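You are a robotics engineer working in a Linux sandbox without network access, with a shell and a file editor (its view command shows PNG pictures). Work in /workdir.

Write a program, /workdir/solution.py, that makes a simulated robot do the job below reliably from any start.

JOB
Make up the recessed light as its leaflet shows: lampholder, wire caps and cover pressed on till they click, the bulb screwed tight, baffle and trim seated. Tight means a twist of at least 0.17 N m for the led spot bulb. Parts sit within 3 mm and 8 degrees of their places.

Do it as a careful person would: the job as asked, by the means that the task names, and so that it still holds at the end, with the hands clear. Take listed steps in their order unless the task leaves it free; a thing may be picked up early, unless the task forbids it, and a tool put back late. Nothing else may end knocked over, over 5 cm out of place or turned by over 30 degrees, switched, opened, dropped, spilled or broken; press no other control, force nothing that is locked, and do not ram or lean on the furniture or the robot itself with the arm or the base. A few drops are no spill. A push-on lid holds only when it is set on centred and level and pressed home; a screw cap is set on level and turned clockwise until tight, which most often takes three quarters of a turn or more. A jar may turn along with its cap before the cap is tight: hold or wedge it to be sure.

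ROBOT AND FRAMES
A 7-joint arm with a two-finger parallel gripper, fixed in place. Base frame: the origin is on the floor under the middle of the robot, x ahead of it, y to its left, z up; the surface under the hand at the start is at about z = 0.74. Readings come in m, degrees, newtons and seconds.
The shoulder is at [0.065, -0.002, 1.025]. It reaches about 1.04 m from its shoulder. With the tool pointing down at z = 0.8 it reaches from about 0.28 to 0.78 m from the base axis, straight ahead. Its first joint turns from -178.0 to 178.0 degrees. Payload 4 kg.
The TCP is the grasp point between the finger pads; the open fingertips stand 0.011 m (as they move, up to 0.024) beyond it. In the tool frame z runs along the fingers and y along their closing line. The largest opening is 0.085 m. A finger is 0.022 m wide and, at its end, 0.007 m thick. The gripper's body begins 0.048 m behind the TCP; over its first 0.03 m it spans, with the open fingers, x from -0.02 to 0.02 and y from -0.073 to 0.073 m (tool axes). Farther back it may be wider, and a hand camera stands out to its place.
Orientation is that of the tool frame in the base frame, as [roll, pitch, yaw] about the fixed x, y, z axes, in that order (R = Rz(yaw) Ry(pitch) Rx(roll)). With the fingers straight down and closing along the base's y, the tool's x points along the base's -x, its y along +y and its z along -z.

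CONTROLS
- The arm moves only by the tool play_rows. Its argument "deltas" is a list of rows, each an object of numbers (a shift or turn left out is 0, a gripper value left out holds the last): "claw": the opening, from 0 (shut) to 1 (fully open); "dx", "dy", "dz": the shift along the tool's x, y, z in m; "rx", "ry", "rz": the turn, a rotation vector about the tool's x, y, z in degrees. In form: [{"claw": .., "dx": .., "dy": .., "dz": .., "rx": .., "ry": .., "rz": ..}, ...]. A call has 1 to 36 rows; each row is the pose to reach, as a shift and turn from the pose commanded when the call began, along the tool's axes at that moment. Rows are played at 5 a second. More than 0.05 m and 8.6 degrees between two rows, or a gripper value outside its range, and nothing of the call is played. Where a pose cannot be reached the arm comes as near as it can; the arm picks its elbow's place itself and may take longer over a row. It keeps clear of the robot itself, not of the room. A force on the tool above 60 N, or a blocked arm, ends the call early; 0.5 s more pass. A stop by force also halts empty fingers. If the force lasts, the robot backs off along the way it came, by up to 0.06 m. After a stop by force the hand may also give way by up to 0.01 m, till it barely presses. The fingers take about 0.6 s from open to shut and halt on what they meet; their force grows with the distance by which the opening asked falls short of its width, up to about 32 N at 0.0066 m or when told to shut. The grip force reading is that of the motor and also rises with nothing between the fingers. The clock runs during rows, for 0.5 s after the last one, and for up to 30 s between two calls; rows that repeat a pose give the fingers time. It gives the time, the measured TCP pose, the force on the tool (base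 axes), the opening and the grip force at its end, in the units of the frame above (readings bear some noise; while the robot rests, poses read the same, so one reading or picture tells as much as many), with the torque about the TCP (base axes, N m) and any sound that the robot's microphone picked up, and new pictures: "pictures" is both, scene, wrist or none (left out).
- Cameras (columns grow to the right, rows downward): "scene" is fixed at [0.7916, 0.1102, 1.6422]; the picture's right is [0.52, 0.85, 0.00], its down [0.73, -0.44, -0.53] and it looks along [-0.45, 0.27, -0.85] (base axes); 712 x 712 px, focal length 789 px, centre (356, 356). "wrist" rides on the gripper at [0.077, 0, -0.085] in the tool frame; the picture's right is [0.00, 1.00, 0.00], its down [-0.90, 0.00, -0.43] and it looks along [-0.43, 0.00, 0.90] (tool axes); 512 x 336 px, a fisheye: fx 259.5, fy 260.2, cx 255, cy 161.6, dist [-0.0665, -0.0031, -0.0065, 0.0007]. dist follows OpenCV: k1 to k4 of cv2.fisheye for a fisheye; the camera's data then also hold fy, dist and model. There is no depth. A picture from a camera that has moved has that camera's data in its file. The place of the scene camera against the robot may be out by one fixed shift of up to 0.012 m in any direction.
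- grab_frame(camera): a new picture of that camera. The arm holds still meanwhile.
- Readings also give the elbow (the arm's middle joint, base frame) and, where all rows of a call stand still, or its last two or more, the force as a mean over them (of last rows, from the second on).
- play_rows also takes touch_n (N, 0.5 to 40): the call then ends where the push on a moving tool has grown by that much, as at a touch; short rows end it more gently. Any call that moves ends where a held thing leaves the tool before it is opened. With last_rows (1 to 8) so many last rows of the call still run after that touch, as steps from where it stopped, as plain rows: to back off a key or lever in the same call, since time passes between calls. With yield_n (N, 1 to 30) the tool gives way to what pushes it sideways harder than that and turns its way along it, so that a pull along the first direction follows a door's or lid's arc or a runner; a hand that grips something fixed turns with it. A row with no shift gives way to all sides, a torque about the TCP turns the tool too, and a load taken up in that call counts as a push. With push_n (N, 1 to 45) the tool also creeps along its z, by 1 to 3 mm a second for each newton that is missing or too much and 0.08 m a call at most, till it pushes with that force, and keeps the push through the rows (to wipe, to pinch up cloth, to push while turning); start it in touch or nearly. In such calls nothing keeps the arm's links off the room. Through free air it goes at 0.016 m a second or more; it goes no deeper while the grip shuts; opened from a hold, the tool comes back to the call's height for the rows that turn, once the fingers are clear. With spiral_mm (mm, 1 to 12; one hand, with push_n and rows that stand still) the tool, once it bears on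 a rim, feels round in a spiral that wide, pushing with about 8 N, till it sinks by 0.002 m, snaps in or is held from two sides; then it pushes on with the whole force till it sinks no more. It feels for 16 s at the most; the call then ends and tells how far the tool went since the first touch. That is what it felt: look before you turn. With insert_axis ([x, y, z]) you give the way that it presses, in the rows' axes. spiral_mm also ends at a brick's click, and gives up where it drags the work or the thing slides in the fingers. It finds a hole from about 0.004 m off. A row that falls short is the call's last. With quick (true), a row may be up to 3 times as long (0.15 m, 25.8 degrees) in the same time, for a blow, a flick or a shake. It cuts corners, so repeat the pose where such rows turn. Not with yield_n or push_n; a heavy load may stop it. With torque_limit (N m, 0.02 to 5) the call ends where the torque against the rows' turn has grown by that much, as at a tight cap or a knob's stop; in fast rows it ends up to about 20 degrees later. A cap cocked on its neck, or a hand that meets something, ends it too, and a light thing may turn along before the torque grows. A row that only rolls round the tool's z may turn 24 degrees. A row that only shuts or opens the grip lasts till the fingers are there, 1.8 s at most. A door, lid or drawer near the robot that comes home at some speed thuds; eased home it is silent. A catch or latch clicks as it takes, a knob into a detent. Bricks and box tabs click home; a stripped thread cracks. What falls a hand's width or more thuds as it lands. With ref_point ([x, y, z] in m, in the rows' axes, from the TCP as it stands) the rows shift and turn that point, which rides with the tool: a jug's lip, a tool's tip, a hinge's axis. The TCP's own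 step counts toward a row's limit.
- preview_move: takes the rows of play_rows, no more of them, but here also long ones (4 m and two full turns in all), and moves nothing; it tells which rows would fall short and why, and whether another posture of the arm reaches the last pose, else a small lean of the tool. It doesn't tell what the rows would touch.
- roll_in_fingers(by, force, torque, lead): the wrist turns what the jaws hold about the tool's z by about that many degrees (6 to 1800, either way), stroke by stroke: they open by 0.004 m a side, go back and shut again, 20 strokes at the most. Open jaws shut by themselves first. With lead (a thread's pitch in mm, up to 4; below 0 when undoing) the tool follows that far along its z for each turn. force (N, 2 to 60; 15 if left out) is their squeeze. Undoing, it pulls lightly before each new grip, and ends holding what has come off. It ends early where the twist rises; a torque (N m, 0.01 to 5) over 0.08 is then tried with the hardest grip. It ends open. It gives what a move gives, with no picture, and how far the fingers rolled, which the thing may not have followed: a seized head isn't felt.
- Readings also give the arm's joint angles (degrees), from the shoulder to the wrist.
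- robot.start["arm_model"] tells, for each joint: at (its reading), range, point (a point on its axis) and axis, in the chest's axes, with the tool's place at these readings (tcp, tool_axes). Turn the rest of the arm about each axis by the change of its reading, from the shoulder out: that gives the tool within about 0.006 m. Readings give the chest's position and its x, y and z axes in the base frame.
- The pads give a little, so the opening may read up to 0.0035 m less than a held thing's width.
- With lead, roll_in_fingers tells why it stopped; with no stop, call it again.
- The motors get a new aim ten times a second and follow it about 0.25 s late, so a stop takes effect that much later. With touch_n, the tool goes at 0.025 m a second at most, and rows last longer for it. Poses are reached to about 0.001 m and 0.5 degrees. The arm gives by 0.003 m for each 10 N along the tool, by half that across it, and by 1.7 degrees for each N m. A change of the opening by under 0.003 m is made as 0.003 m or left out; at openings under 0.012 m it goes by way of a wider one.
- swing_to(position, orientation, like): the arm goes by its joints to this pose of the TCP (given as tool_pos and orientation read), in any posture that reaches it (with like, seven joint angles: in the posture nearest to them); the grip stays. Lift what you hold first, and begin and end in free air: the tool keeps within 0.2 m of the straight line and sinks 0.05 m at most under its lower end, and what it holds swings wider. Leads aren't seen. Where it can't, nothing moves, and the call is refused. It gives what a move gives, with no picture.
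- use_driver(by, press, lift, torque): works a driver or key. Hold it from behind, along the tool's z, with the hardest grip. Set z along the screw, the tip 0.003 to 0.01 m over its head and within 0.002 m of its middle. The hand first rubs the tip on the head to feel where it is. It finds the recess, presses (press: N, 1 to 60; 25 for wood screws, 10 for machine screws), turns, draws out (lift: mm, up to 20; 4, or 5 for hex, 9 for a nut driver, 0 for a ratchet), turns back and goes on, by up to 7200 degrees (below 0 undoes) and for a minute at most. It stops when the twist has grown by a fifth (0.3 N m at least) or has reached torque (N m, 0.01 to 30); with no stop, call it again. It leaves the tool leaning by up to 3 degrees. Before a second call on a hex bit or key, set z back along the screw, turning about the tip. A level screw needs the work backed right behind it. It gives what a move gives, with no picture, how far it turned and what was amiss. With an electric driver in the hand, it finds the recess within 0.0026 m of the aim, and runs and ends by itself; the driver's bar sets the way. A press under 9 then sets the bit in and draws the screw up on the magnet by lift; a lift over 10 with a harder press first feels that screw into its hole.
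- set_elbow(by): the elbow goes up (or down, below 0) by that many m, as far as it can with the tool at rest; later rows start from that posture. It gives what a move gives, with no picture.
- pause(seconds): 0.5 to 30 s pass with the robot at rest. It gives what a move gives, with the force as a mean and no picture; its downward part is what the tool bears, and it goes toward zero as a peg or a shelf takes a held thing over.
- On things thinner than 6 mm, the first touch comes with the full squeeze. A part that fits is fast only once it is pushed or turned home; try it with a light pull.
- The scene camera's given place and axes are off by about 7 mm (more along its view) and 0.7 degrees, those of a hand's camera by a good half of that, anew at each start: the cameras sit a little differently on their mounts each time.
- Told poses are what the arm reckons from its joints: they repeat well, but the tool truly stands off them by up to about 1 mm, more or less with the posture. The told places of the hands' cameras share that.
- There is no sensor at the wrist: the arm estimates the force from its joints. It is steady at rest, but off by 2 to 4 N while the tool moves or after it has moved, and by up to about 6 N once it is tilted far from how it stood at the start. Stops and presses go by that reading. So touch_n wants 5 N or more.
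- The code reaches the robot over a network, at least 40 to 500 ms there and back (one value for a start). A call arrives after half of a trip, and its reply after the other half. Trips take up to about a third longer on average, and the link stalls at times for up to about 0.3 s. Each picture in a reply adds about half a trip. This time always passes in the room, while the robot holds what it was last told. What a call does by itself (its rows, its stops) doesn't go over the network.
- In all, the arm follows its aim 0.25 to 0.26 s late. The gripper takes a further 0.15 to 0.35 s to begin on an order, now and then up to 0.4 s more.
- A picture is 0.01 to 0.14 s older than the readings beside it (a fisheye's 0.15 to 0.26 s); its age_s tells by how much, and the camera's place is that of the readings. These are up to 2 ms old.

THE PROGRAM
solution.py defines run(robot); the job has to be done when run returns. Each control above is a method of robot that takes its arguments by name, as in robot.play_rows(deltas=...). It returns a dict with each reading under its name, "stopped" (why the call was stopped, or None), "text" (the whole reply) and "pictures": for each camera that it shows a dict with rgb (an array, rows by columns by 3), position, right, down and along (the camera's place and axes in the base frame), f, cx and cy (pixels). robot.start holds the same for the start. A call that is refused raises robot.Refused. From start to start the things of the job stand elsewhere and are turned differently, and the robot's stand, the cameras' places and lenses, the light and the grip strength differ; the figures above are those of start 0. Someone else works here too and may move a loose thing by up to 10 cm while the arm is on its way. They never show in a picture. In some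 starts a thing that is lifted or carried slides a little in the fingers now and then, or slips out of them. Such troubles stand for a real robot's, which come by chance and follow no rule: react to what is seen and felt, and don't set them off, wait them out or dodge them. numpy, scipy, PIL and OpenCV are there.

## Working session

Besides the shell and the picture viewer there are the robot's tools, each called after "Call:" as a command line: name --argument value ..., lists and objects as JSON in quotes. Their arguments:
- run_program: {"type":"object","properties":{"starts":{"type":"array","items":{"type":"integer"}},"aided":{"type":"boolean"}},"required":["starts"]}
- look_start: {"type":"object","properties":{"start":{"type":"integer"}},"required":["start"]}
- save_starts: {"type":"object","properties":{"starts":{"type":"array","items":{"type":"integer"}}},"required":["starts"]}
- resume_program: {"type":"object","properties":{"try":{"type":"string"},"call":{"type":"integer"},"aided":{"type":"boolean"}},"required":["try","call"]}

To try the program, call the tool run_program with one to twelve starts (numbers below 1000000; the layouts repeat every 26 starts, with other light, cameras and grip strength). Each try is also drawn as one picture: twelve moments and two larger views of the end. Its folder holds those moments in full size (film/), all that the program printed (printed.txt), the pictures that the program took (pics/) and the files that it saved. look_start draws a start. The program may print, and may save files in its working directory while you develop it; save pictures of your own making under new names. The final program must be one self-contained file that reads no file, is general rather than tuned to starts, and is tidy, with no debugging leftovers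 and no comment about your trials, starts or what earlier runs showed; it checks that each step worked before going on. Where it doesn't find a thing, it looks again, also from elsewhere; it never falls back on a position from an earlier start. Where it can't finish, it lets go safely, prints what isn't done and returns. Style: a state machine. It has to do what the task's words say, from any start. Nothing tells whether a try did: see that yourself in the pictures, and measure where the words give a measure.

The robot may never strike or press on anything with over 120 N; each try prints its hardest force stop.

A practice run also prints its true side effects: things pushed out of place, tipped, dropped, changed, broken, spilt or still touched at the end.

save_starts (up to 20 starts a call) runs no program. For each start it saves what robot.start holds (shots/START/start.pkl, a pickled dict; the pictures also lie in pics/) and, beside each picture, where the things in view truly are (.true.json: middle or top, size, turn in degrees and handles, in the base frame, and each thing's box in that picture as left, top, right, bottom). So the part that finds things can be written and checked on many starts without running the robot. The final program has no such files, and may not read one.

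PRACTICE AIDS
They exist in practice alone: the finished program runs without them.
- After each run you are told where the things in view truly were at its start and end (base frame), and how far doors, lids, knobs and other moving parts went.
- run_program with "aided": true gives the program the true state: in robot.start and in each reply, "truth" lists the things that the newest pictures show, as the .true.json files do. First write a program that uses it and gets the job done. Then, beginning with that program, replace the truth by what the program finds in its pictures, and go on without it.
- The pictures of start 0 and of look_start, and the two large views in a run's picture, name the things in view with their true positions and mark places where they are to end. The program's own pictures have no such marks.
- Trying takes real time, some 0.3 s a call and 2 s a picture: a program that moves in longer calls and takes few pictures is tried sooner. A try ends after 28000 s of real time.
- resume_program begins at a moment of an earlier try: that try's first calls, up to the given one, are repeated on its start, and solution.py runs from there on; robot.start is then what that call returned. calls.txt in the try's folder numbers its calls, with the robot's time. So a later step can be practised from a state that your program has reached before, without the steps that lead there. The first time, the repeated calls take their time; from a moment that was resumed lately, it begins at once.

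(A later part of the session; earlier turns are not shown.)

```bash
cd /workdir && cat dev/p3_arm.py
```

```text
# ---------------------------------------------------------------- room to move

class Solid(namedtuple("Solid", "pose hx hy radius top wall", defaults=(0.0,))):
    """An upright prism with a rounded rectangle for its plan; with `wall`, only its wall of that thickness."""

    def side(self, points):
        """How far points lie beside it, seen from above."""
        q = np.abs((points - self.pose.p) @ self.pose.R[:, :2]) - (self.hx, self.hy)
        side = np.linalg.norm(np.maximum(q, 0), axis=-1) + np.minimum(q.max(-1), 0) - self.radius
        return np.abs(side + self.wall / 2) - self.wall / 2 if self.wall else side

    def gap(self, points):
        side, above = self.side(points), points[..., 2] - self.top
        return np.hypot(np.maximum(side, 0), np.maximum(above, 0)) + np.minimum(np.maximum(side, above), 0)

    def near(self, points, margin):
        """A quick first test of which points may be within a margin of it."""
        span = np.hypot(self.hx, self.hy) + self.radius + margin
        return ((points[..., 2] < self.top + margin) & (np.abs(points[..., 0] - self.pose.p[0]) < span)
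                & (np.abs(points[..., 1] - self.pose.p[1]) < span))


def solids_of(shape, pose):
    """What a thing puts in the hand's way."""
    if shape is HOUSING:
        box = pose @ level([BOX_AT, 0, 0])
        return [Solid(pose @ level([0.035, 0, 0]), 0.125, 0.079, 0, TABLE + PLATE_TOP),
                Solid(pose, 0, 0, CAN_BORE + 0.003, TABLE + CAN_TOP, 0.003),
                Solid(pose, 0, 0, 0.0236, TABLE + SEAT_TOP, 0.004),
                Solid(box, BOX_HX + 0.002, BOX_HY + 0.002, 0, TABLE + BOX_TOP, 0.002)] + [
                Solid(box @ level([0, k * WIRE_PITCH, 0]), 0, 0, 0.003, TABLE + WIRE_TIP) for k in (-1, 0, 1)]
    if shape is LEAFLET:
        return [Solid(pose @ level([0, 0.1 + 0.5 * rise * LEAFLET_SLOPE, 0]), 0.22, 0.11 - 0.5 * rise * LEAFLET_SLOPE,
                      0, TABLE + rise + 0.045) for rise in np.arange(0, LEAFLET.height, 0.045)]
    if shape.rings and pose.axis[2] > 0.99:
        return [Solid(level(pose(shape.middle)), 0, 0, radius, pose.p[2] + top, wall) for radius, top, wall in shape.rings]
    pieces = [pose(points) for points in ((BULB_BASE, BULB_BODY) if shape is BULB else (shape.hull,))]
    boxes = [cv2.minAreaRect(points[:, :2].astype(np.float32) * 1000) for points in pieces]
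    return [Solid(level(at_height(centre, 0) / 1000, yaw), size[0] / 2000, size[1] / 2000, 0, points[:, 2].max())
            for points, (centre, size, yaw) in zip(pieces, boxes)]


@lru_cache(maxsize=64)
def hand_points(millimetres):
    """Points all over the gripper's surface, closest together on the fingers."""
    points = []
    for low, high in hand_boxes(millimetres / 1000):
        spacing = 0.004 if high[2] > 0 else 0.009 if high[2] > -0.08 else 0.02
        lines = [np.linspace(a, b, int(np.ceil((b - a) / spacing)) + 1) for a, b in zip(low, high)]
        grid = np.stack(np.meshgrid(*lines), axis=-1).reshape(-1, 3)
        points.append(grid[(np.isclose(grid, low) | np.isclose(grid, high)).any(1)])
    return np.vstack(points)


def hand(width):
    return hand_points(int(round(width * 1000)))


def ride(points, poses):
    return points @ np.array([pose.R.T for pose in poses]) + np.array([pose.p for pose in poses])[:, None]


def clearance(points, poses, solids, ample=0.03):
    """For each pose, the least gap between the points that ride on it and the solids."""
    least = np.full(len(poses), ample)
    world = ride(points, poses) if len(poses) else None
    for solid in solids if len(poses) else ():
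        near = solid.near(world, ample)
        np.minimum.at(least, np.nonzero(near)[0], solid.gap(world[near]))
    return least


def headroom(points, poses, solids, margin):
    """For each pose, how far it has to be raised for the points that ride on it to pass over the solids."""
    world, rise = ride(points, poses), np.zeros(len(poses))
    for solid in solids:
        near = solid.near(world, margin)
        needed = (solid.top + margin - world[near][:, 2]) * (solid.side(world[near]) < margin)
        np.maximum.at(rise, np.nonzero(near)[0], needed)
    return rise


def between(a, b, count):
    """Poses on the straight way from a to b, both included."""
    twist = Rotation.from_matrix(b.R @ a.R.T).as_rotvec(degrees=True)
    return [Pose(a.p + k * (b.p - a.p), turn(k * twist) @ a.R) for k in np.linspace(0, 1, count)]


# ---------------------------------------------------------------- the arm

class Fault(Exception):
    """A step did not work out; the job goes on from a fresh look."""


CRUISE = TABLE + 0.135
NOTHING = np.zeros((0, 3))
TABLE_TOP = Solid(level([0, 0, 0]), 2.0, 2.0, 0, TABLE)
# The robot's own mast, and the space that the camera head on it may take up.
MAST_AT, MAST_RADIUS, HEAD_RADIUS, HEAD_BOTTOM = (-0.044, 0.17), 0.025, 0.1, 1.47
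CLEAR_OF_MAST = 50


class Arm:
    """Moves the tool, keeping the hand, the arm and what it holds clear of the known solids."""

    def __init__(self, robot):
        self.robot = robot
        self.kin = Kinematics(robot.start)
        self.mount = np.zeros(6)
        self.solids = []
        self.load = NOTHING
        self.clicks = 0
        self.failed = []
        self.note(robot.start)

    def note(self, reply):
        LOG(reply)  # DBG
        self.reply = reply
        self.clicks += "snap" in reply["text"]
        self.pose = Pose(np.array(reply["tool_pos"]),
                         Rotation.from_euler("xyz", reply["orientation"], degrees=True).as_matrix())
        self.joints = np.array(reply["joint angles"])
        self.width = reply["grip_width"]
        self.force = np.array(reply["force"])
        return reply

    def look(self):
        reply = self.robot.grab_frame(camera="wrist")
        SAVE(reply, self)  # DBG
        return View(reply["pictures"]["wrist"], self.pose, self.width, self.mount)

    def set_opening(self, width):
        return self.note(self.robot.play_rows(deltas=[{"claw": float(np.clip(width / FULL_OPEN, 0, 1))}]))

    def follow(self, way, step=0.025, **options):
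        """Goes through the poses in turn, `step` m a row at the most, unless something stops it."""
        stations = []
        for a, b in zip([self.pose] + way, way):
            distance, angle = a.apart(b)
            stations += between(a, b, 2 + int(max(distance / step, angle / 7.5) * 0.999))[1:]
        for first in range(0, len(stations), 35):
            relative = [self.pose.inverse() @ pose for pose in stations[first:first + 35]]
            changes = [np.r_[pose.p, Rotation.from_matrix(pose.R).as_rotvec(degrees=True)] for pose in relative]
            rows = [dict(zip(("dx", "dy", "dz", "rx", "ry", "rz"), change.tolist())) for change in changes]
            if self.note(self.robot.play_rows(deltas=rows + rows[-1:], **options))["stopped"]:
                break
        return self.reply["stopped"]

    def line(self, goal, step=0.025, **options):
        """Goes straight to the goal; gives what stopped it. A part that was let go of is no reason to stop."""
        stopped = self.follow([goal], step, **options)
        if stopped and "left the tool" in stopped and not len(self.load):
            return self.follow([goal], step, **options)
        return stopped

    def go(self, goal, step=0.025):
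        """A straight move through free air, which has to arrive."""
        for _ in range(3):
            if self.line(goal, step):
                raise Fault("a move was stopped: " + self.reply["stopped"])
            distance, angle = self.pose.apart(goal)
            if distance < 0.004 and angle < 2:
                return
        raise Fault("a pose was out of reach")

    def lower(self, goal, step=0.002, touch=6.0):
        """Goes toward the goal until something is in the way; gives the distance that is left."""
        for _ in range(4):
            before = self.pose.apart(goal)[0]
            stopped = self.line(goal, step, touch_n=touch)
            left = self.pose.apart(goal)[0]
            if stopped and "force" not in stopped:
                raise Fault("a move was stopped: " + stopped)
            if not stopped or before - left < 0.001 or left < 0.002:
                break
        return left

    def push(self, force, rows=6, **options):
        """Pushes straight down with a force."""
        return self.note(self.robot.play_rows(deltas=[{}] * rows, push_n=force,
                                              insert_axis=(-UP @ self.pose.R).tolist(), **options))

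    def body(self):
        return np.vstack([hand(self.width), self.load])

    def link_room(self, postures):
        """For each posture, the room that the arm has to spare from the things on the bench and from its mast."""
        joints = self.kin.forward(postures)[2]
        points = np.concatenate([joints[:, 1:6] + k * (joints[:, 2:7] - joints[:, 1:6]) for k in (0.25, 0.5, 0.75, 1)], 1)
        side = np.linalg.norm(points[..., :2] - MAST_AT, axis=-1)
        head = np.hypot(np.maximum(side - HEAD_RADIUS, 0), np.maximum(HEAD_BOTTOM - points[..., 2], 0))
        bench = np.min([solid.gap(points) for solid in self.solids + [TABLE_TOP]], axis=0)
        return bench.min(1) - 0.07, np.minimum(side - MAST_RADIUS, head).min(1) - 0.07

    def ease(self, poses):
        """For each pose, the margin in degrees with which the arm can hold it (below 0: it can't), and how."""
        postures, margin = self.kin.postures([pose.p for pose in poses], [pose.R for pose in poses])
        radius = np.array([np.hypot(*(pose.p - self.kin.foot)[:2]) for pose in poses])
        bench, mast = self.link_room(postures)
        return np.where((bench > 0) & (radius > 0.18), np.minimum(margin, 8 + 600 * mast), -99.0), postures

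    def setbacks(self, tool):
        """How often something has gone wrong at about this pose."""
        return sum(distance < 0.03 and angle < 25 for distance, angle in map(tool.apart, self.failed))

    def can_follow(self, way):
        """Whether the joints can follow a way from where they are, off their limits and without a jump."""
        margin, postures = self.ease([self.pose] + way)
        same_wrist = abs(postures[0, 6] - self.joints[6]) < 90 and postures[0, 5] * self.joints[5] > 0
        return same_wrist and margin[2:].min() > 5 and np.abs(np.diff(postures, axis=0)).max() < 40

    def way_is_clear(self, way, body):
        """Whether the way keeps 2 cm off everything, or at least comes no nearer than its ends."""
        gaps = clearance(body, way, self.solids + [TABLE_TOP])
        return gaps.min() >= min(0.02, gaps[0], gaps[-1]) - 0.0005

    def aloft(self, pose, body, extra=0.0):
        """A pose of the same attitude over everything on the table, drawn in if the reach asks for it."""
        rise = max(0.0, CRUISE + extra - pose(body)[:, 2].min())
        inward = unit(at_height(self.kin.foot - pose.p, 0))
        options = [pose.shifted(UP * rise + inward * k) for k in (0, 0.02, -0.03, 0.04, -0.06, 0.07, 0.1, 0.15, 0.2)]
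        margin = self.ease(options)[0]
        good = [clear and m for clear, m in zip(clearance(body, options, self.solids) >= 0.02, np.clip(margin, -1, 10))]
        return options[int(np.argmax(good))]

    def swing_is_clear(self, start, goal, body):
        """Whether the joints can go straight from one posture to another, with the hand kept high."""
        postures = start + np.linspace(0, 1, 25)[:, None] * (goal - start)
        way = [Pose(p, R) for p, R in zip(*self.kin.forward(postures)[:2])]
        lowest, room = ride(body, way)[..., 2].min(1), np.minimum(*self.link_room(postures))
        return (lowest.min() > min(CRUISE - 0.015, lowest[0] - 0.002) and room.min() > min(0, room[0]) - 0.002
                and self.way_is_clear(way, body))

    def swing_joints(self, posture, halvings=2):
        """Goes to a posture by the joints, in halves where the whole swing is refused."""
        p, R = (a[0] for a in self.kin.forward(posture[None])[:2])
        try:
            self.note(self.robot.swing_to(position=p.tolist(), like=posture.tolist(),
                                          orientation=Rotation.from_matrix(R).as_euler("xyz", degrees=True).tolist()))
        except self.robot.Refused as why:
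            NOTE("refused", posture, why)  # DBG
            return bool(halvings) and all(self.swing_joints(q, halvings - 1) for q in ((self.joints + posture) / 2, posture))
        if self.reply["stopped"]:
            raise Fault("a swing was stopped: " + self.reply["stopped"])
        return True

    def swing(self, goal):
        """Goes to a pose by the joints: directly, or by way of one or two postures that hold the hand high."""
        start, end, body = self.joints, self.ease([goal])[1][0], self.body()
        stops = [start, end, np.r_[min(start[0], CLEAR_OF_MAST), start[1:]]]
        stops += [posture - (0, back, 0, 0, 0, 0, 0) for back in (15, 35) for posture in (start, end)]
        stops += [np.array([min(posture[0], CLEAR_OF_MAST), 20, 0, 75, 0, 85, posture[6]]) for posture in (start, end)]
        is_clear = lru_cache(lambda a, b: self.swing_is_clear(stops[a], stops[b], body))
        for route in ([0, *vias, 1] for count in range(3) for vias in permutations(range(2, len(stops)), count)):
            if all(map(is_clear, route, route[1:])):
                if len(route) > 2: NOTE("route", route)  # DBG
                if all(self.swing_joints(stops[k]) for k in route[1:]):
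                    return
                break
        raise Fault("the arm found no way to a pose")

    def leave_mast(self):
        """Takes the hand down and round to the right, if the forearm stands beside the mast."""
        excess, drop = self.joints[0] - CLEAR_OF_MAST, max(0.0, self.pose.p[2] - CRUISE - 0.11)
        if excess > 15:
            self.follow([self.pose.turned(turn(-UP * k * excess), self.kin.foot).shifted(-UP * min(1, 2 * k) * drop)
                         for k in np.linspace(0.1, 1, 10)])

    def rise(self, extra=0.0):
        goal = self.aloft(self.pose, self.body(), extra)
        if self.pose.apart(goal)[0] > 0.003:
            self.go(goal)

    def travel(self, goal):
        """Takes the tool to the goal: straight if that is free, else over the top of everything."""
        body, straight = self.body(), between(self.pose, goal, 18)
        distance, angle = self.pose.apart(goal)
        self.failed.append(goal)
        if not (self.way_is_clear(straight, body) and ((distance < 0.06 and angle < 15) or self.can_follow(straight))):
            for extra in (0.0, 0.04, 0.08):
                start, end = self.aloft(self.pose, body, extra), self.aloft(goal, body, extra)
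                if self.swing_is_clear(*self.ease([start, end])[1], body):
                    break
            self.rise(extra)
            self.swing(end)
        self.go(goal)
        self.failed.pop()

    def low_ways(self, track, goal, margin):
        """Ways to the goal that take the load along a track, with it and the hand a margin over what is under them.

        One turns the tool the shortest way round, the other as the joints would."""
        middle, (first, last) = self.load.mean(0), self.ease([self.pose, goal])[1]
        along = np.r_[0, np.cumsum(np.linalg.norm(np.diff(track[:, :2], axis=0), axis=1) + 1e-6)]
        count = 2 + int(max(along[-1] / 0.018, np.abs(last - first).max() / 6.5))
        share = np.linspace(0, 1, count)
        places = np.column_stack([np.interp(share * along[-1], along, c) for c in track.T])
        for turns in ([pose.R for pose in between(self.pose, goal, count)],
                      self.kin.forward(first + share[:, None] * (last - first))[1]):
            way = [Pose(at_height(p - R @ middle, TABLE - 0.05), R) for p, R in zip(places, turns)]
            rise = headroom(self.body(), way, self.solids + [TABLE_TOP], margin)
            rise[[0, -1]] = np.maximum(rise[[0, -1]], np.array([self.pose.p[2], goal.p[2]]) - way[0].p[2])
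            steps_apart = np.abs(np.arange(count) - np.arange(count)[:, None])
            rise = (rise - 0.03 * np.maximum(steps_apart - 1, 0)).max(1)
            yield [pose.shifted(UP * k) for pose, k in zip(way, rise)]

    def pick_viewpoint(self, target, distance, yaws=range(0, 360, 20), along=-UP, past=(), unlike=()):
        """A pose near the present posture that shows a target, about `along` a direction and `past` solids.

        It keeps the camera away from the places `unlike`."""
        poses = [viewpoint(target, distance, yaw, pitch, aim) for yaw in yaws
                 for pitch, aim in ((0, 14), (12, 14), (25, 14), (25, 0), (40, 14), (55, 14), (-15, 14), (-30, 14))]
        eyes = np.array([pose(CAMERA_AT) for pose in poses])
        margin, postures = self.ease(poses)
        gaps = clearance(self.body(), poses, self.solids + [TABLE_TOP])
        cost = (np.array([angle_between(target - eye, along) for eye in eyes]) + 2 * np.maximum(20 - margin, 0)
                + 0.08 * np.abs(postures - self.joints).max(1) + 1000 * ((margin < 8) | (gaps < 0.02)))
        rays = target + np.linspace(0.1, 1, 40)[:, None, None] * (eyes - target)
        sight = np.min([solid.gap(rays).min(0) for solid in (*past, TABLE_TOP)], axis=0)
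        cost += 8000 * np.maximum(0.008 - sight, 0) + 1000 * (sight < 0.004) + [60 * self.setbacks(pose) for pose in poses]
        cost += sum(700 * np.maximum(0.07 - np.linalg.norm(eyes - place, axis=1), 0) for place in unlike)
        return poses[np.argmin(cost)] if cost.min() < 1000 else None
```

```bash
cd /workdir && cat dev/p1_geom.py dev/p2_view.py
```

```text
from collections import namedtuple
from functools import lru_cache
from itertools import permutations, product

import cv2
import numpy as np
from scipy.ndimage import gaussian_filter, gaussian_filter1d
from scipy.sparse import coo_matrix
from scipy.sparse.csgraph import dijkstra
from scipy.spatial import ConvexHull
from scipy.spatial.transform import Rotation

UP = np.array([0.0, 0.0, 1.0])
TABLE = 0.74


# ---------------------------------------------------------------- geometry

def unit(v):
    v = np.asarray(v, float)
    return v / np.maximum(np.linalg.norm(v, axis=-1, keepdims=True), 1e-12)


def heading(deg):
    a = np.radians(deg)
    return np.stack([np.cos(a), np.sin(a), 0 * a], axis=-1)


def bearing(v):
    return float(np.degrees(np.arctan2(v[1], v[0])))


def wrap(deg, period=360.0):
    return (deg + period / 2) % period - period / 2


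def at_height(p, z):
    return np.array([p[0], p[1], z])


def turn(rotvec_deg):
    return Rotation.from_rotvec(np.asarray(rotvec_deg, float), degrees=True).as_matrix()


def angle_between(a, b):
    return float(np.degrees(np.arccos(np.clip(unit(a) @ unit(b), -1, 1))))


def tool_down(yaw, pitch=0.0):
    """Fingers down, camera side toward yaw; pitch > 0 swings the fingers toward the camera side."""
    x = heading(yaw)
    return np.column_stack([x, np.cross(-UP, x), -UP]) @ turn([0, pitch, 0])


class Pose(namedtuple("Pose", "p R")):
    """A place and a rotation; `a @ b` chains two poses, `a(points)` carries points out of a's frame."""

    def __call__(self, points):
        return self.p + np.asarray(points, float) @ self.R.T

    def __matmul__(self, other):
        return Pose(self(other.p), self.R @ other.R)

    def inverse(self):
        return Pose(-self.p @ self.R, self.R.T)

    def shifted(self, shift):
        return Pose(self.p + shift, self.R)

    def turned(self, R, pivot):
        return Pose(pivot + R @ (self.p - pivot), R @ self.R)

    def apart(self, other):
        """Distance in m and angle in degrees."""
        return np.linalg.norm(self.p - other.p), np.degrees(Rotation.from_matrix(self.R.T @ other.R).magnitude())

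    @property
    def axis(self):
        return self.R[:, 2]


def level(p, yaw=0.0):
    return Pose(np.asarray(p, float), turn(UP * yaw))


class Kinematics:
    """The arm's joint chain, for choosing poses and postures that it can hold."""

    def __init__(self, start):
        model = start["arm_model"]
        chest, axes = np.array(start["chest position"]), np.array(start["chest axes"]).T
        self.rest = np.array(model["at"])
        self.range = np.array(model["range"])
        self.points = chest + np.array(model["point"]) @ axes.T
        self.axes = unit(np.array(model["axis"]) @ axes.T)
        self.tcp = chest + axes @ np.array(model["tcp"])
        self.tool = axes @ np.array(model["tool_axes"]).T
        self.foot = at_height(self.points[0], 0.0)

    def forward(self, q):
        """Tool poses, joint points and joint axes for a batch of postures."""
        R = np.tile(np.eye(3), (len(q), 1, 1))
        t = np.zeros((len(q), 3))
        points, axes = [], []
        for j, (point, axis) in enumerate(zip(self.points, self.axes)):
            points.append(R @ point + t)
            axes.append(R @ axis)
            a = np.radians(q[:, j] - self.rest[j])[:, None, None]
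            K = np.cross(np.eye(3), axis)
            R = R @ (np.eye(3) + np.sin(a) * K + (1 - np.cos(a)) * (K @ K))
            t = points[-1] - R @ point
        return R @ self.tcp + t, R @ self.tool, np.stack(points, 1), np.stack(axes, 1)

    def descend(self, q, p, R, steps, elbow_up):
        """Damped least squares from the postures q; gives the postures and whether they arrive."""
        q = q.copy()
        for step in range(steps + 1):
            tcp, tool, points, axes = self.forward(q)
            twist = Rotation.from_matrix(R @ tool.transpose(0, 2, 1)).as_rotvec()
            error = np.hstack([p - tcp, 0.3 * twist])
            if step == steps:
                return q, np.linalg.norm(error, axis=1) < 0.002
            J = np.concatenate([np.cross(axes, tcp[:, None] - points), 0.3 * axes], 2).transpose(0, 2, 1)
            if elbow_up:
                J[:, :, 2] = 0
            Jt = J.transpose(0, 2, 1)
            dq = np.degrees(Jt @ np.linalg.solve(J @ Jt + 2e-4 * np.eye(6), error[..., None]))[..., 0]
            q += dq / np.maximum(1, np.abs(dq).max(1, keepdims=True) / 25)

    def postures(self, p, R):
        """The best elbow-up posture for each pose, and its margin in degrees (below 0: out of reach)."""
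        p, R = np.reshape(p, (-1, 3)), np.reshape(R, (-1, 3, 3))
        wrist = p - 0.31 * R[:, :, 2] - self.foot
        reach, rise = np.hypot(wrist[:, 0], wrist[:, 1]), wrist[:, 2] - self.points[1, 2]
        upper, fore = (np.linalg.norm(self.points[k + 2] - self.points[k]) for k in (1, 3))
        span = np.hypot(reach, rise)
        bend = np.arccos(np.clip((span ** 2 - upper ** 2 - fore ** 2) / (2 * upper * fore), -1, 0.99))
        lean = np.arctan2(reach, rise) - np.arctan2(fore * np.sin(bend), upper + fore * np.cos(bend))
        swivel = np.arctan2(wrist[:, 1], wrist[:, 0]) + np.arcsin(np.minimum(0.02 / reach, 1))
        q = np.degrees(np.column_stack([swivel, lean, 0 * lean, bend, np.zeros((len(p), 3))]))
        straight = self.forward(q)[1]
        a, b, c = Rotation.from_matrix(straight.transpose(0, 2, 1) @ R).as_euler("ZYZ", degrees=True).T
        both = np.vstack([np.column_stack([q[:, :4], -a + flip, sign * -b, -c + flip])
                          for flip, sign in ((0, 1), (180, -1))])
        both, arrived = self.descend(both, np.vstack([p, p]), np.vstack([R, R]), 7, True)
        both = wrap(both)
        margin = np.where(arrived, self.margin(both), -99.0)
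        best = np.argmax((np.minimum(margin, 20) + 5 * (both[:, 5] > 0)).reshape(2, -1), axis=0)
        pick = best * len(p) + np.arange(len(p))
        return both[pick], margin[pick]

    def margin(self, q):
        """Degrees left to the nearest joint limit or straight wrist."""
        limits = np.minimum(q - self.range[:, 0], self.range[:, 1] - q).min(1)
        return np.minimum(limits, np.abs(q[:, 5]))


# ---------------------------------------------------------------- the hand

CAMERA_AT = np.array([0.077, 0.0, -0.085])
CAMERA_LEAN = 25.5
FULL_OPEN = 0.085


def fingertip(width):
    """How far the fingertips stand beyond the TCP at an opening."""
    return float(np.interp(width, [0.0, 0.02, 0.038, 0.05, 0.06, 0.07, 0.085],
                           [0.024, 0.0245, 0.0238, 0.0225, 0.0205, 0.0175, 0.011]))


def hand_boxes(width):
    """The gripper as boxes in the tool frame: (low corner, high corner) each."""
    half, tip = width / 2, fingertip(width)
    outer = np.interp(width, [0.0, 0.05, 0.085], [0.063, 0.069, 0.075])
    middle = (half + 0.027 + outer) / 2
    finger = [((-0.011, half, tip - 0.038), (0.011, half + 0.007, tip)),
              ((-0.008, half + 0.007, tip - 0.042), (0.008, half + 0.013, tip - 0.007)),
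              ((-0.016, half, tip - 0.055), (0.016, half + 0.027, tip - 0.040)),
              ((-0.020, max(half - 0.015, 0), tip - 0.072), (0.020, middle + 0.004, tip - 0.055)),
              ((-0.020, 0.0, -0.098), (0.020, outer, tip - 0.072))]
    mirrored = [((lo[0], -hi[1], lo[2]), (hi[0], -lo[1], hi[2])) for lo, hi in finger]
    body = [((-0.038, -0.038, -0.27), (0.038, 0.038, -0.103)),
            ((-0.057, -0.018, -0.125), (-0.03, 0.018, -0.083)),
            ((0.064, -0.014, -0.122), (0.099, 0.014, -0.088)),
            ((0.03, -0.047, -0.172), (0.082, 0.047, -0.14))]
    return np.array(finger + mirrored + body)


# ---------------------------------------------------------------- pictures

class View:
    """One picture of the hand camera. `mount` is the turn and shift that corrects its told pose."""

    def __init__(self, picture, tool, width, mount):
        self.rgb = picture["rgb"].astype(np.float32)
        u, _, vt = np.linalg.svd(np.column_stack([picture[k] for k in ("right", "down", "along")]))
        self.told = Pose(np.array(picture["position"]), u @ vt)
        self.focal = np.array([picture["f"], picture["fy"]])
        self.centre = np.array([picture["cx"], picture["cy"]])
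        self.dist = np.array(picture["dist"])
        self.tool, self.width = tool, width
        self.remount(mount)
        self.table = self.table_colour()
        red, green, blue = cv2.split(self.rgb / self.table)
        self.channels = {"red": red, "blue": blue, "light": (red + green + blue) / 3, "warm": red - blue,
                         "orange": red - (green + blue) / 2, "yellow": green - blue}

    def remount(self, mount):
        self.eye = self.told @ Pose(mount[3:], turn(mount[:3]))

    def table_colour(self):
        """The bare wood's colour in this picture, which all colours are compared with."""
        pixels = np.mgrid[4:self.rgb.shape[1]:6, 4:self.rgb.shape[0]:6].reshape(2, -1).T
        colours = self.rgb[pixels[:, 1], pixels[:, 0]] + 1
        red, green, blue = colours.T
        wood = (red > 1.08 * blue) & (red < 2.1 * blue) & (red < 1.45 * green) & (red > 80)
        if wood.sum() < 50:
            return np.array([190, 160, 130], np.float32)
        wood &= green >= np.percentile(green[wood], 40)
        return np.median(colours[wood], axis=0)

    def bend(self, theta):
        return theta * np.polyval([*self.dist[::-1], 1.0], theta ** 2)

    def project(self, points):
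        c = (points - self.eye.p) @ self.eye.R
        r = np.maximum(np.hypot(c[..., 0], c[..., 1]), 1e-9)
        theta = np.minimum(np.arctan2(r, c[..., 2]), 1.3)
        return c[..., :2] * (self.bend(theta) / r)[..., None] * self.focal + self.centre

    def sample(self, channel, pixels):
        pixels = pixels.astype(np.float32)
        flat = pixels.reshape(-1, pixels.shape[-2], 2)
        values = cv2.remap(self.channels[channel], flat, None, cv2.INTER_LINEAR, borderMode=cv2.BORDER_REPLICATE)
        return values.reshape(pixels.shape[:-1])

    def read(self, channel, points):
        return self.sample(channel, self.project(points))

    def shows(self, points, slack=0.003):
        """Which points lie in the picture with no part of the gripper in front of them."""
        pixels = self.project(points)
        height, width = self.rgb.shape[:2]
        seen = ((pixels[..., 1] > 3) & (pixels[..., 1] < height - 12)
                & (np.linalg.norm(pixels - self.centre, axis=-1) < width / 2 - 10))
        into_tool = self.tool.inverse()
        eye = into_tool(self.eye.p).astype(np.float32)
        ray = (into_tool(points[seen]) - eye + 1e-9).astype(np.float32)
        free = np.ones(len(ray), bool)
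        for low, high in hand_boxes(self.width)[:10].astype(np.float32):
            a, b = (low - slack - eye) / ray, (high + slack - eye) / ray
            enter, leave = np.minimum(a, b).max(1), np.maximum(a, b).min(1)
            free &= (enter > leave) | (enter > 1)
        seen[seen] = free
        return seen


def viewpoint(target, distance, yaw, pitch=0.0, aim=12.0):
    """The tool pose that shows a target at a distance, `aim` degrees above the picture's middle."""
    R = tool_down(yaw, pitch)
    a = np.radians(CAMERA_LEAN - aim)
    return Pose(target - R @ (CAMERA_AT + distance * np.array([-np.sin(a), 0, np.cos(a)])), R)


# ---------------------------------------------------------------- shapes and their fit to pictures

def circle(radius, z, n=48):
    return radius * heading(np.arange(n) * 360 / n) + z * UP


def lathe(*profile):
    return np.vstack([circle(radius, z) for radius, z in profile])


def rectangle(hx, hy, z, x=0.0):
    return np.array([[x - hx, -hy, z], [x + hx, -hy, z], [x + hx, hy, z], [x - hx, hy, z]])


def block(hx, hy, height):
    return np.vstack([rectangle(hx, hy, 0), rectangle(hx, hy, height)])


# The outline of the convex hull of `points`. `inside` is +1 where the channel is higher inside it, 0 if either.
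# An edge with `facing` is flat and shows from that side of the shape (+1: its top) only.
# Where it runs into the outline of the points `joins`, it is left out.
Edge = namedtuple("Edge", "points channel inside facing samples joins", defaults=(0, 48, None))


class Shape:
    """A thing's edges, with the origin in the middle of the end that goes down.

    `rings` is what a round thing puts in the way when upright: (radius, top, wall or 0) each."""

    def __init__(self, name, height, edges, hull=None, rings=(), count=1):
        self.name, self.height, self.edges, self.rings, self.count = name, height, edges, rings, count
        self.hull = edges[0].points if hull is None else hull
        self.middle = UP * height / 2
        self.radius = np.linalg.norm(self.hull[:, :2], axis=1).max()


def outline(edge, eye):
    """Evenly spread points of an edge as seen from the eye, and a step along the edge at each."""
    along = unit(edge.points.mean(0) - eye)
    if edge.facing and along[2] * edge.facing > -0.15:
        return None
    across = unit(np.cross(along, np.eye(3)[np.argmin(np.abs(along))]))
    plane = np.column_stack([across, np.cross(along, across)])

    def flatten(points):
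        return ((points - eye) @ plane / np.maximum((points - eye) @ along, 1e-3)[:, None]).astype(np.float32)

    flat = flatten(edge.points)
    order = cv2.convexHull(flat, returnPoints=False)[:, 0]
    order = np.r_[order, order[0]]
    length = np.r_[0, np.cumsum(np.linalg.norm(np.diff(flat[order], axis=0), axis=1))]
    at = (np.arange(edge.samples) + 0.5) / edge.samples * length[-1]
    points, ahead = (np.column_stack([np.interp(s, length, c) for c in edge.points[order].T])
                     for s in (at, at + length[-1] * 1e-3))
    if edge.joins is not None:
        other = cv2.convexHull(flatten(edge.joins))
        free = np.array([cv2.pointPolygonTest(other, tuple(p), True) < -0.004 for p in flatten(points)])
        points, ahead = points[free], ahead[free]
    return (points, ahead - points) if len(points) > 3 else None


Match = namedtuple("Match", "view points pixels normals found")


def match_edges(shape, pose, view, reach, slack):
    """For each visible point on the shape's edges, the best picture edge within `reach` pixels."""
    parts = []
    steps = np.arange(-reach - 2, reach + 2.01, 0.5)
    for edge in shape.edges:
        seen = outline(edge, pose.inverse()(view.eye.p))
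        if seen is None:
            continue
        points, step = seen
        pixels = view.project(pose(points))
        tangent = unit(view.project(pose(points + step)) - pixels)
        normals = tangent[:, ::-1] * (1, -1)
        normals *= np.sign((normals * (pixels - view.project(pose(edge.points.mean(0))))).sum(1))[:, None]
        grid = pixels[:, None] + steps[:, None] * normals[:, None]
        profile = np.mean([view.sample(edge.channel, grid + k * tangent[:, None]) for k in (-1, 0, 1)], axis=0)
        light = view.sample("light", grid).mean(1, keepdims=True)
        slope = -2 * gaussian_filter1d(profile, 1.4, axis=1, order=1) / (light + 0.15)
        slope = slope * edge.inside if edge.inside else np.abs(slope)
        best = 4 + np.argmax((slope * (1 - 0.4 * (steps / reach) ** 2))[:, 4:-4], axis=1)
        rows = np.arange(len(best))
        for _ in range(2):
            best += np.argmax([slope[rows, best + k] for k in (-1, 0, 1)], axis=0) - 1
        before, peak, after = (slope[rows, best + k] for k in (-1, 0, 1))
        offset = steps[best] + 0.25 * np.clip((before - after) / np.minimum(before - 2 * peak + after, -1e-9), -1, 1)
        found = (peak > 0.025) & (peak >= before) & (peak >= after)
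        keep = view.shows(pose(points), slack)
        parts.append([a[keep] for a in (points, pixels + offset[:, None] * normals, normals, found)])
    return Match(view, *(np.concatenate(column) for column in zip(*parts))) if parts else None


def misses(matches, pose):
    """How many pixels each matched picture edge lies off the shape's edge."""
    return np.concatenate([((m.view.project(pose(m.points)) - m.pixels) * m.normals).sum(1) for m in matches])


def solve(residuals, x, weights, scale):
    """A few robust Gauss-Newton steps, with a pull of the unknowns (in units of their spread) to zero."""
    for _ in range(2):
        r = residuals(x)
        J = np.column_stack([(residuals(x + 1e-3 * e) - r) / 1e-3 for e in np.eye(len(x))])
        for _ in range(3):
            w = weights / (1 + (r / scale) ** 2)
            dx = -np.linalg.solve(J.T @ (J * w[:, None]) + np.eye(len(x)), J.T @ (w * r) + x)
            x, r = x + dx, r + J @ dx
    return x


ON_TABLE = (0.05, 0.05, 0, 0, 0, 60)
LEANING = (0.02, 0.02, 0.01, 15, 15, 15)
Fit = namedtuple("Fit", "pose quality")


def fit(shape, guess, views, spread=ON_TABLE, frame=None, reaches=(6, 3, 2), slack=0.003):
    """Moves a shape onto its edges in the views. `spread`: how far it may shift and turn in `frame`.

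    The quality is the share of its visible edge that the pictures bear out."""
    spread = np.array(spread, float)
    pivot, axes = level(guess(shape.middle)) if frame is None else frame
    if shape.rings:
        spread[3:] *= np.abs(guess.axis @ axes) < 0.9
    free = spread > 0

    def moved(x):
        change = np.zeros(6)
        change[free] = x * spread[free]
        return guess.turned(turn(axes @ change[3:]), pivot).shifted(axes @ change[:3])

    x = np.zeros(free.sum())
    for reach in reaches:
        matches = [m for m in (match_edges(shape, moved(x), view, reach, slack) for view in views) if m]
        found = np.concatenate([m.found for m in matches] + [np.zeros(0, bool)])
        if found.sum() < 10:
            return Fit(guess, 0.0)
        x = solve(lambda x: misses(matches, moved(x)), x, found * 1.0, max(0.6, reach / 4))
    tolerance = 0.8 + 0.1 / np.linalg.norm(views[0].eye.p - pivot)
    borne_out = found & (np.abs(misses(matches, moved(x))) < tolerance)
    return Fit(moved(x), borne_out.sum() / max(len(found), 0.5 * sum(e.samples for e in shape.edges)))


def fit_with_mount(shape, guess, views):
    """Fits a fixed, level shape to several views together with the camera's place on the hand."""
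    spread = np.array([0.6, 0.6, 0.6, 0.005, 0.005, 0.005, 0.05, 0.05, 20])

    def moved(x):
        change = x * spread
        for view in views:
            view.remount(change[:6])
        return guess.turned(turn(UP * change[8]), guess.p).shifted([change[6], change[7], 0])

    x = np.zeros(9)
    for reach in (16, 12, 8, 5, 3, 2, 2):
        matches = [m for m in (match_edges(shape, moved(x), view, reach, 0.003) for view in views) if m]
        found = np.concatenate([m.found for m in matches])
        x = solve(lambda x: misses(matches, moved(x)), x, found * 0.5, max(0.6, reach / 4))
    quality = np.mean(found & (np.abs(misses(matches, moved(x))) < 1.0))
    return Fit(moved(x), quality), (x * spread)[:6]


# ---------------------------------------------------------------- the things of the job (m)

# The housing's frame: on the table under the can's middle, x toward the splice box.
PLATE_TOP, CAN_FLOOR, SEAT_TOP, CAN_TOP, CAN_BORE = 0.019, 0.022, 0.0305, 0.090, 0.063
BOX_AT, BOX_TOP, BOX_HX, BOX_HY = 0.1185, 0.063, 0.025, 0.053
WIRE_PITCH, WIRE_TIP = 0.033, 0.051

HOUSING = Shape("housing", 0.0, [Edge(circle(CAN_BORE, CAN_TOP, 120), "light", -1, 1, 96),
                                 Edge(rectangle(BOX_HX, BOX_HY, BOX_TOP, BOX_AT), "light", -1, 1, 80),
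                                 Edge(circle(0.0236, SEAT_TOP), "light", 1, 1, 32)])
STAND = Shape("stand", 0.020, [Edge(block(0.028, 0.028, 0.020), "yellow", 1),
                               Edge(circle(0.0138, 0.020), "red", -1, 1)])
HOLDER = Shape("lampholder", 0.038, [Edge(lathe((0.019, 0), (0.019, 0.038)), "blue", 1),
                                     Edge(circle(0.0134, 0.038), "blue", -1, 1)], rings=[(0.019, 0.038, 0)])
BULB_RISE = 16
BULB_BASE = lathe((0.011, 0), (0.013, 0.002), (0.013, 0.023))
BULB_BODY = lathe((0.013, 0.023), (0.0253, 0.047), (0.0253, 0.064), (0.024, 0.066))
BULB_FACE = Edge(circle(0.021, 0.066), "yellow", 1, 1, 32)
BULB = Shape("bulb", 0.066, [Edge(BULB_BODY, "blue", 1, 0, 64), BULB_FACE],
             np.vstack([BULB_BASE, BULB_BODY]), rings=[(0.0253, 0.066, 0)])
HELD_BULB = Shape("bulb", 0.066, [Edge(BULB_BODY, "light", 0, 0, 64, BULB_BASE),
                                  Edge(BULB_BASE, "light", 0, 0, 40, BULB_BODY), BULB_FACE], rings=BULB.rings)
CAP = Shape("wire cap", 0.019, [Edge(lathe((0.0064, 0), (0.007, 0.0008), (0.007, 0.0175), (0.006, 0.019)), "orange", 1)],
            rings=[(0.007, 0.019, 0)], count=3)
COVER = Shape("cover", 0.011, [Edge(block(0.058, 0.030, 0.011), "red", -1, 0, 64),
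                               Edge(rectangle(0.0083, 0.0185, 0.011), "yellow", 1, 1, 32)],
              np.mgrid[-0.058:0.058:9j, -0.03:0.03:5j, 0:0.011:2j].reshape(3, -1).T)
BAFFLE = Shape("baffle", 0.037, [Edge(lathe((0.035, 0), (0.067, 0.0215), (0.067, 0.0235), (0.063, 0.037)), "red", -1, 0, 72),
                                 Edge(circle(0.0333, 0.001), "red", 1, 1)],
               rings=[(0.067, 0.024, 0.008), (0.063, 0.037, 0.004), (0.06, 0.014, 0.027)])
TRIM = Shape("trim", 0.018, [Edge(lathe((0.0753, 0.0075), (0.0753, 0.0175)), "blue", 1, 0, 72),
                             Edge(circle(0.0524, 0.018), "blue", -1, 1, 56)],
             lathe((0.058, 0), (0.075, 0.0075), (0.075, 0.018)), rings=[(0.075, 0.018, 0.0225)])
# The leaflet's frame: on the table under the middle of its front edge, y toward its back.
LEAFLET_SLOPE = 0.5
LEAFLET = Shape("leaflet", 0.265, [], np.array([[x, z * LEAFLET_SLOPE, z] for x in (-0.21, 0.21) for z in (0, 0.265)]))
```

```bash
cd /workdir && cat dev/p2b_find.py
```

```text
# ---------------------------------------------------------------- finding things in one picture

class Plan:
    """A picture redrawn as seen from straight above, true to scale at one height over a floor."""

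    STEP = 0.002

    def __init__(self, view, height, floor=TABLE):
        eye, z = view.eye.p, floor + height
        half = np.clip(1.1 * (eye[2] - z), 0.1, 0.42)
        span = np.arange(-half, half, self.STEP)
        x, y = np.meshgrid(eye[0] + span, eye[1] + span)
        self.view, self.floor, self.points = view, floor, np.stack([x, y, 0 * x + z], axis=-1)
        self.pixels = view.project(self.points)
        coarse = view.shows(self.points[::3, ::3]).astype(np.uint8)
        self.seen = cv2.resize(coarse, x.shape, interpolation=cv2.INTER_NEAREST) > 0

    def channel(self, name):
        return self.view.sample(name, self.pixels)

    def offsets(self, radius):
        span = np.arange(-int(radius / self.STEP) - 2, int(radius / self.STEP) + 3) * self.STEP
        return np.meshgrid(span, span)

    def mean(self, image, inner, outer):
        """The mean of an image over a ring round each point."""
        r = np.hypot(*self.offsets(outer))
        ring = (r >= inner) & (r <= outer)
        return cv2.filter2D((image * self.seen).astype(np.float32), -1, ring / ring.sum())

    def round_edge(self, name, radius, inside):
        """The share of a circle round each point that is an edge, with the channel higher or lower inside."""
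        image = cv2.GaussianBlur(np.log(self.channel(name) + 0.1), (0, 0), 0.8)
        gy, gx = np.gradient(image)
        weight = self.seen / (np.hypot(gx, gy) + 0.02)
        dx, dy = self.offsets(radius)
        r = np.maximum(np.hypot(dx, dy), 1e-6)
        ring = np.exp(-0.5 * ((r - radius) / self.STEP) ** 2)
        ring *= -inside / ring.sum() / r
        return sum(cv2.filter2D((g * weight).astype(np.float32), -1, ring * d) for g, d in ((gx, dx), (gy, dy)))

    def peaks(self, score, least, count, apart=0.02):
        score, found = np.where(self.seen, score, 0), []
        while len(found) < count and score.max() > least:
            point = self.points.reshape(-1, 3)[np.argmax(score)]
            found.append(at_height(point, self.floor))
            score[np.linalg.norm(self.points - point, axis=-1) < apart] = 0
        return found


def best_fit(shape, guesses, views, quick=(6,), keep=3, **options):
    """The best of several guesses: each is tried quickly, the best few fully."""
    if len(guesses) > keep:
        tried = [fit(shape, guess, views, **{**options, "reaches": quick}) for guess in guesses]
        guesses = [f.pose for f in sorted(tried, key=lambda f: -f.quality)[:keep]]
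    return max((fit(shape, guess, views, **options) for guess in guesses), key=lambda f: f.quality)


def lying(shape, spot, yaw, rise=0.0):
    """A round part on its side at a spot, its top end toward yaw and raised by `rise` degrees."""
    R = turn(UP * yaw) @ turn([0, 90 - rise, 0])
    pose = Pose(spot - R @ shape.middle, R)
    return pose.shifted(UP * (spot[2] - pose(shape.hull)[:, 2].min()))


def reversed_ends(shape, pose):
    return pose.turned(turn(pose.R[:, 1] * 180), pose(shape.middle))


def median_of(view, channel, points):
    seen = view.shows(points, 0.0)
    return float(np.median(view.read(channel, points)[seen])) if seen.any() else np.nan


def find_housing(view):
    plan = Plan(view, CAN_TOP)
    dark = plan.channel("red") < 0.62
    score = plan.round_edge("light", CAN_BORE, -1) * plan.mean(dark, 0, 0.055) * plan.mean(dark, 0, 0.02)
    fits = []
    for centre in plan.peaks(score, 0.15, 2):
        guesses = [level(centre, yaw) for yaw in range(0, 360, 4)]
        box = rectangle(0.8 * BOX_HX, 0.9 * BOX_HY, BOX_TOP, BOX_AT)
        box = np.vstack([box, (box + box.mean(0)) / 2])
        light = [view.read("red", g(box)).mean() + 1 - view.shows(g(box)).mean() for g in guesses]
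        fits.append(best_fit(HOUSING, [guesses[k] for k in np.argsort(light)[:8]], [view]))
    return fits


def find_stand(view, floor):
    plan = Plan(view, STAND.height, floor)
    score = plan.round_edge("red", 0.0138, -1) * plan.mean(plan.channel("yellow") > 0.06, 0.016, 0.027)
    fits = [best_fit(STAND, [level(p, yaw) for yaw in range(0, 90, 15)], [view]) for p in plan.peaks(score, 0.25, 2)]
    return [f for f in fits if median_of(view, "red", f.pose(circle(0.008, STAND.height))) < 0.65]


def find_trim(view, floor):
    plan = Plan(view, TRIM.height, floor)
    score = plan.round_edge("blue", 0.075, 1) + plan.round_edge("blue", 0.0525, -1)
    fits = [fit(TRIM, level(p), [view]) for p in plan.peaks(score, 0.5, 2)]
    return [f for f in fits if median_of(view, "blue", f.pose(circle(0.064, TRIM.height))) > 1.05]


def find_baffle(view, floor):
    plan = Plan(view, 0.015, floor)
    light = plan.channel("red")
    score = plan.mean(light < 0.4, 0.04, 0.062) * plan.mean(light > 0.45, 0, 0.022)
    return [fit(BAFFLE, level(p), [view], reaches=(12, 6, 3, 2)) for p in plan.peaks(score, 0.4, 1)]


def white_blobs(view, floor, inner, outer):
    plan = Plan(view, outer / 1.5, floor)
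    white = (plan.channel("blue") > 1.12) & (plan.channel("warm") < -0.15)
    return plan.peaks(plan.mean(white, 0, inner) - plan.mean(white, outer, outer + 0.012), 0.35, 3, 0.035)


def find_holder(view, floor):
    plan = Plan(view, HOLDER.height, floor)
    score = plan.round_edge("blue", 0.019, 1) + plan.round_edge("blue", 0.0134, -1)
    fits = [fit(HOLDER, level(p), [view]) for p in plan.peaks(score, 0.5, 3)]
    fits = [f for f in fits if median_of(view, "blue", f.pose(circle(0.0165, HOLDER.height))) > 1.05]
    if not any(f.quality > 0.85 for f in fits):
        for p in white_blobs(view, floor, 0.015, 0.029):
            guesses = [lying(HOLDER, p, yaw) for yaw in range(0, 360, 30)] + [reversed_ends(HOLDER, level(p))]
            fits.append(best_fit(HOLDER, guesses, [view]))
    return fits


def find_bulb(view, floor):
    fits = []
    for p in white_blobs(view, floor, 0.02, 0.036):
        guesses = [lying(BULB, p - 0.008 * heading(yaw), yaw, BULB_RISE) for yaw in range(0, 360, 20)]
        fits.append(best_fit(BULB, guesses + [reversed_ends(BULB, level(p))], [view], reaches=(10, 6, 3, 2)))
    return fits


def orangeness(view, middle, radius=0.003, share=50):
    """How deep an orange a circle round a place shows, in all but `share` percent of it at the most."""
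    points = middle + circle(radius, 0)
    return np.percentile(view.read("orange", points) / (view.read("red", points) + 0.01), share)


def cap_coloured(view, pose):
    """Whether a place is deep orange and most of what lies round it is not."""
    middle = pose(CAP.middle)
    return orangeness(view, middle) > 0.44 and orangeness(view, middle, 0.019, 62) < 0.25


def find_caps(view, floor):
    plan = Plan(view, 0.008, floor)
    red = plan.channel("red")
    orange = (plan.channel("orange") > 0.4 * red) & (plan.channel("yellow") < 0.48 * red) & (red > 0.4)
    score = plan.mean(orange, 0, 0.007) - 2 * plan.mean(orange, 0.017, 0.026)
    fits = [best_fit(CAP, [lying(CAP, p, yaw) for yaw in (0, 45, 90, 135)] + [level(p)], [view], reaches=(4, 2, 2))
            for p in plan.peaks(score, 0.4, 6, 0.014)]
    return [f for f in fits if cap_coloured(view, f.pose)]


def cap_sense(view, pose):
    """Above 0 where the picture shows the cap's closed end at the pose's top, below 0 where at its bottom.

    A dark groove runs round the cap nearer its closed end, and the open end has a dark hole."""
    eye = pose.inverse()(view.eye.p) - CAP.middle
    end_on, sense = unit(eye)[2], 0.0
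    if abs(end_on) < 0.8:
        along = np.arange(0.002, 0.0171, 0.00025)
        side = 0.007 * heading(bearing(eye) + np.linspace(-50, 50, 30))
        light = view.read("red", pose(side[:, None] + along[:, None] * UP)).mean(0)
        dip = (np.roll(light, 8) + np.roll(light, -8)) / 2 / light - 1
        sense += dip[np.abs(along - 0.0125) < 0.0011].max() - dip[np.abs(along - 0.0065) < 0.0011].max()
    if abs(end_on) > 0.5:
        face = np.vstack([circle(r, CAP.height * (end_on > 0), 16) for r in (0.001, 0.002, 0.003, 0.004)])
        light = view.read("red", pose(face))
        spot = 1 - np.percentile(light, 5) / np.percentile(light, 80)
        sense -= np.sign(end_on) * np.clip(spot - 0.17, -0.08, 0.15)
    return sense


def holder_sense(view, pose):
    """Above 0 where the picture shows the lampholder's bore at the pose's top, below 0 where at its bottom."""
    end_on = unit(pose.inverse()(view.eye.p) - HOLDER.middle)[2]
    if abs(end_on) < 0.5:
        return 0.0
    inner, rim = (np.median(view.read("blue", pose(circle(r, HOLDER.height * (end_on > 0))))) for r in (0.0105, 0.016))
    return np.sign(end_on) * np.clip(0.85 - inner / rim, -0.1, 0.3)


def cover_sense(view, pose):
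    """Above 0 where the picture shows the cover's yellow label at the pose's top, below 0 where at its bottom."""
    end_on = unit(pose.inverse()(view.eye.p) - COVER.middle)[2]
    label = pose(np.mgrid[-0.008:0.008:5j, -0.018:0.018:9j, 0:1].reshape(3, -1).T + UP * COVER.height * (end_on > 0))
    return np.sign(end_on) * (np.mean(view.read("yellow", label) > 0.3) - 0.2) * view.shows(label).mean()


SENSES = {CAP: cap_sense, HOLDER: holder_sense, COVER: cover_sense}


def find_cover(view, floor):
    plan = Plan(view, COVER.height, floor)
    score = plan.mean(plan.channel("yellow") > 0.4, 0, 0.016) * plan.mean(plan.channel("warm") < -0.03, 0.021, 0.029)
    fits = [best_fit(COVER, [level(p, yaw) for yaw in range(0, 180, 12)], [view]) for p in plan.peaks(score, 0.12, 2)]
    if not any(f.quality > 0.7 for f in fits):
        dark = plan.channel("red") < 0.75
        for p in plan.peaks(plan.mean(dark, 0, 0.05) - 1.5 * plan.mean(dark, 0.068, 0.08), 0.3, 2, 0.05):
            found = best_fit(COVER, [reversed_ends(COVER, level(p, yaw)) for yaw in range(0, 180, 15)], [view], (10, 6))
            if found.quality > 0.8 and view.read("red", found.pose(0.8 * COVER.hull)).max() < 0.8:
                fits.append(found)
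    return fits


FINDERS = {STAND: find_stand, HOLDER: find_holder, BULB: find_bulb, CAP: find_caps,
           COVER: find_cover, BAFFLE: find_baffle, TRIM: find_trim}


def tinted(shape, view, points):
    """Which points show the colour of a white or orange part."""
    if shape is CAP:
        return view.read("orange", points) > 0.4 * view.read("red", points)
    face = (view.read("yellow", points) > 0.2) & (view.read("light", points) > 1.05) & (shape is BULB)
    return face | ((view.read("blue", points) > 0.95) & (view.read("warm", points) < -0.12))


def blob_guesses(shape, views, spot):
    """A small part, turned every way, at the places round a spot where several views show its colour."""
    step = shape.radius / 4
    span, heights = np.arange(-0.14, 0.14, step), np.arange(TABLE, TABLE + 0.13, step)
    cells = np.stack(np.meshgrid(spot[0] + span, spot[1] + span, heights), axis=-1)
    votes = np.mean([tinted(shape, view, cells.reshape(-1, len(heights), 3)) for view in views], axis=0)
    score, core = gaussian_filter((votes ** 3).reshape(cells.shape[:3]), 2.0, mode="constant"), shape.edges[0].points.mean(0)
    turns = [turn(heading(side) * tilt) for tilt in range(30, 180, 30) for side in range(0, 360, 30)]
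    for _ in range(shape.count + 1):
        centre = cells.reshape(-1, 3)[np.argmax(score)]
        yield from (Pose(centre - R @ core, R) for R in turns if score.max() > 0.3)
        score[np.linalg.norm(cells - centre, axis=-1) < 2.2 * shape.radius] = 0


def leaning_guesses(shape, housing):
    """A ring that stands on its edge, on the table or the housing's plate, and leans on the can."""
    for out, height, tilt in ((0.083, 0.067, 64), (0.092, 0.065, 60), (0.073, 0.08, 56)):
        for side, twist in product(range(0, 360, 10), (-14, 0, 14)):
            R = turn(heading(side + twist + 90) * tilt)
            yield Pose(housing.p + out * heading(side) + height * UP - R @ shape.middle, R)


def find_anywhere(shape, views, spot, home, housing, taken):
    """A part that may lean or lie on top of other things, from several views; it is at none of the `taken` places."""
    guesses = [home, home.shifted(UP * 0.01)] + [found.pose for height in np.arange(0, 0.11, 0.02)
                                                 for found in FINDERS[shape](views[0], TABLE + height)]
    guesses += [pose.turned(turn(heading(side) * 22), pose(shape.middle)) for pose in guesses for side in range(0, 360, 60)]
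    if shape is not COVER:
        guesses += leaning_guesses(shape, housing) if shape in (BAFFLE, TRIM) else blob_guesses(shape, views, spot)
    outer = shape.edges[0].points
    inner = 0.85 * outer + 0.15 * outer.mean(0)

    def rated(guess, reaches):
        pose, quality = fit(shape, guess, views, LEANING, reaches=reaches)
        if shape not in (COVER, BAFFLE):
            quality *= min(1.0, 1.5 * np.mean([tinted(shape, view, pose(inner)) for view in views]))
        middle = pose(shape.middle)
        rays = [unit(view.eye.p - middle) for view in views if view.shows(middle[None])[0]]
        if len(rays) < 2 or pose(shape.hull)[:, 2].min() < TABLE - 0.006:
            return Fit(pose, 0.0)
        return Fit(pose, quality * all(np.linalg.norm(np.cross(p - middle, rays), axis=1).max() > 0.012 for p in taken))

    tried = sorted((rated(guess, (20, 12, 6)) for guess in guesses), key=lambda found: -found.quality)
    return max((rated(found.pose, (8, 5, 3, 2)) for found in tried[:12]), key=lambda found: found.quality)


def find_leaflet(views, housing):
    """The leaflet's pose: where its lower part is grey paper and the strip round it is wood."""
    xs, zs = np.linspace(-0.195, 0.195, 9), (0.012, 0.03, 0.06)
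    paper = np.array([[x, 0.008 * LEAFLET_SLOPE, 0.008] for x in xs]
                     + [[x, z * LEAFLET_SLOPE, z] for x in (-0.2, 0.2) for z in zs])
    wood = np.array([[x, -0.008, 0] for x in xs] + [[x, z * LEAFLET_SLOPE, z] for x in (-0.225, 0.225) for z in zs])
    x, y = np.meshgrid(np.arange(-0.3, 0.35, 0.01), np.arange(0.12, 0.4, 0.007))
    shifts = np.stack([x, y, 0 * x], axis=-1).reshape(-1, 1, 3)
    best = (-np.inf, None)
    for yaw in range(-21, 22, 3):
        score = 0
        for points, sign in ((paper, -1), (wood, 1)):
            world = housing(shifts + level([0, 0, 0], yaw)(points))
            for view in views:
                pixels = view.project(world)
                warmth = view.sample("warm", pixels) / (view.sample("light", pixels) + 0.1)
                inside = (pixels[..., 1] > 0) & (pixels[..., 1] < view.centre[1] + 30)
                score = score + sign * (np.clip(warmth + 0.16, -0.1, 0.1) * inside).sum(1)
        if score.max() > best[0]:
            best = (score.max(), housing @ level(shifts[np.argmax(score), 0], yaw))
    return best[1]
```

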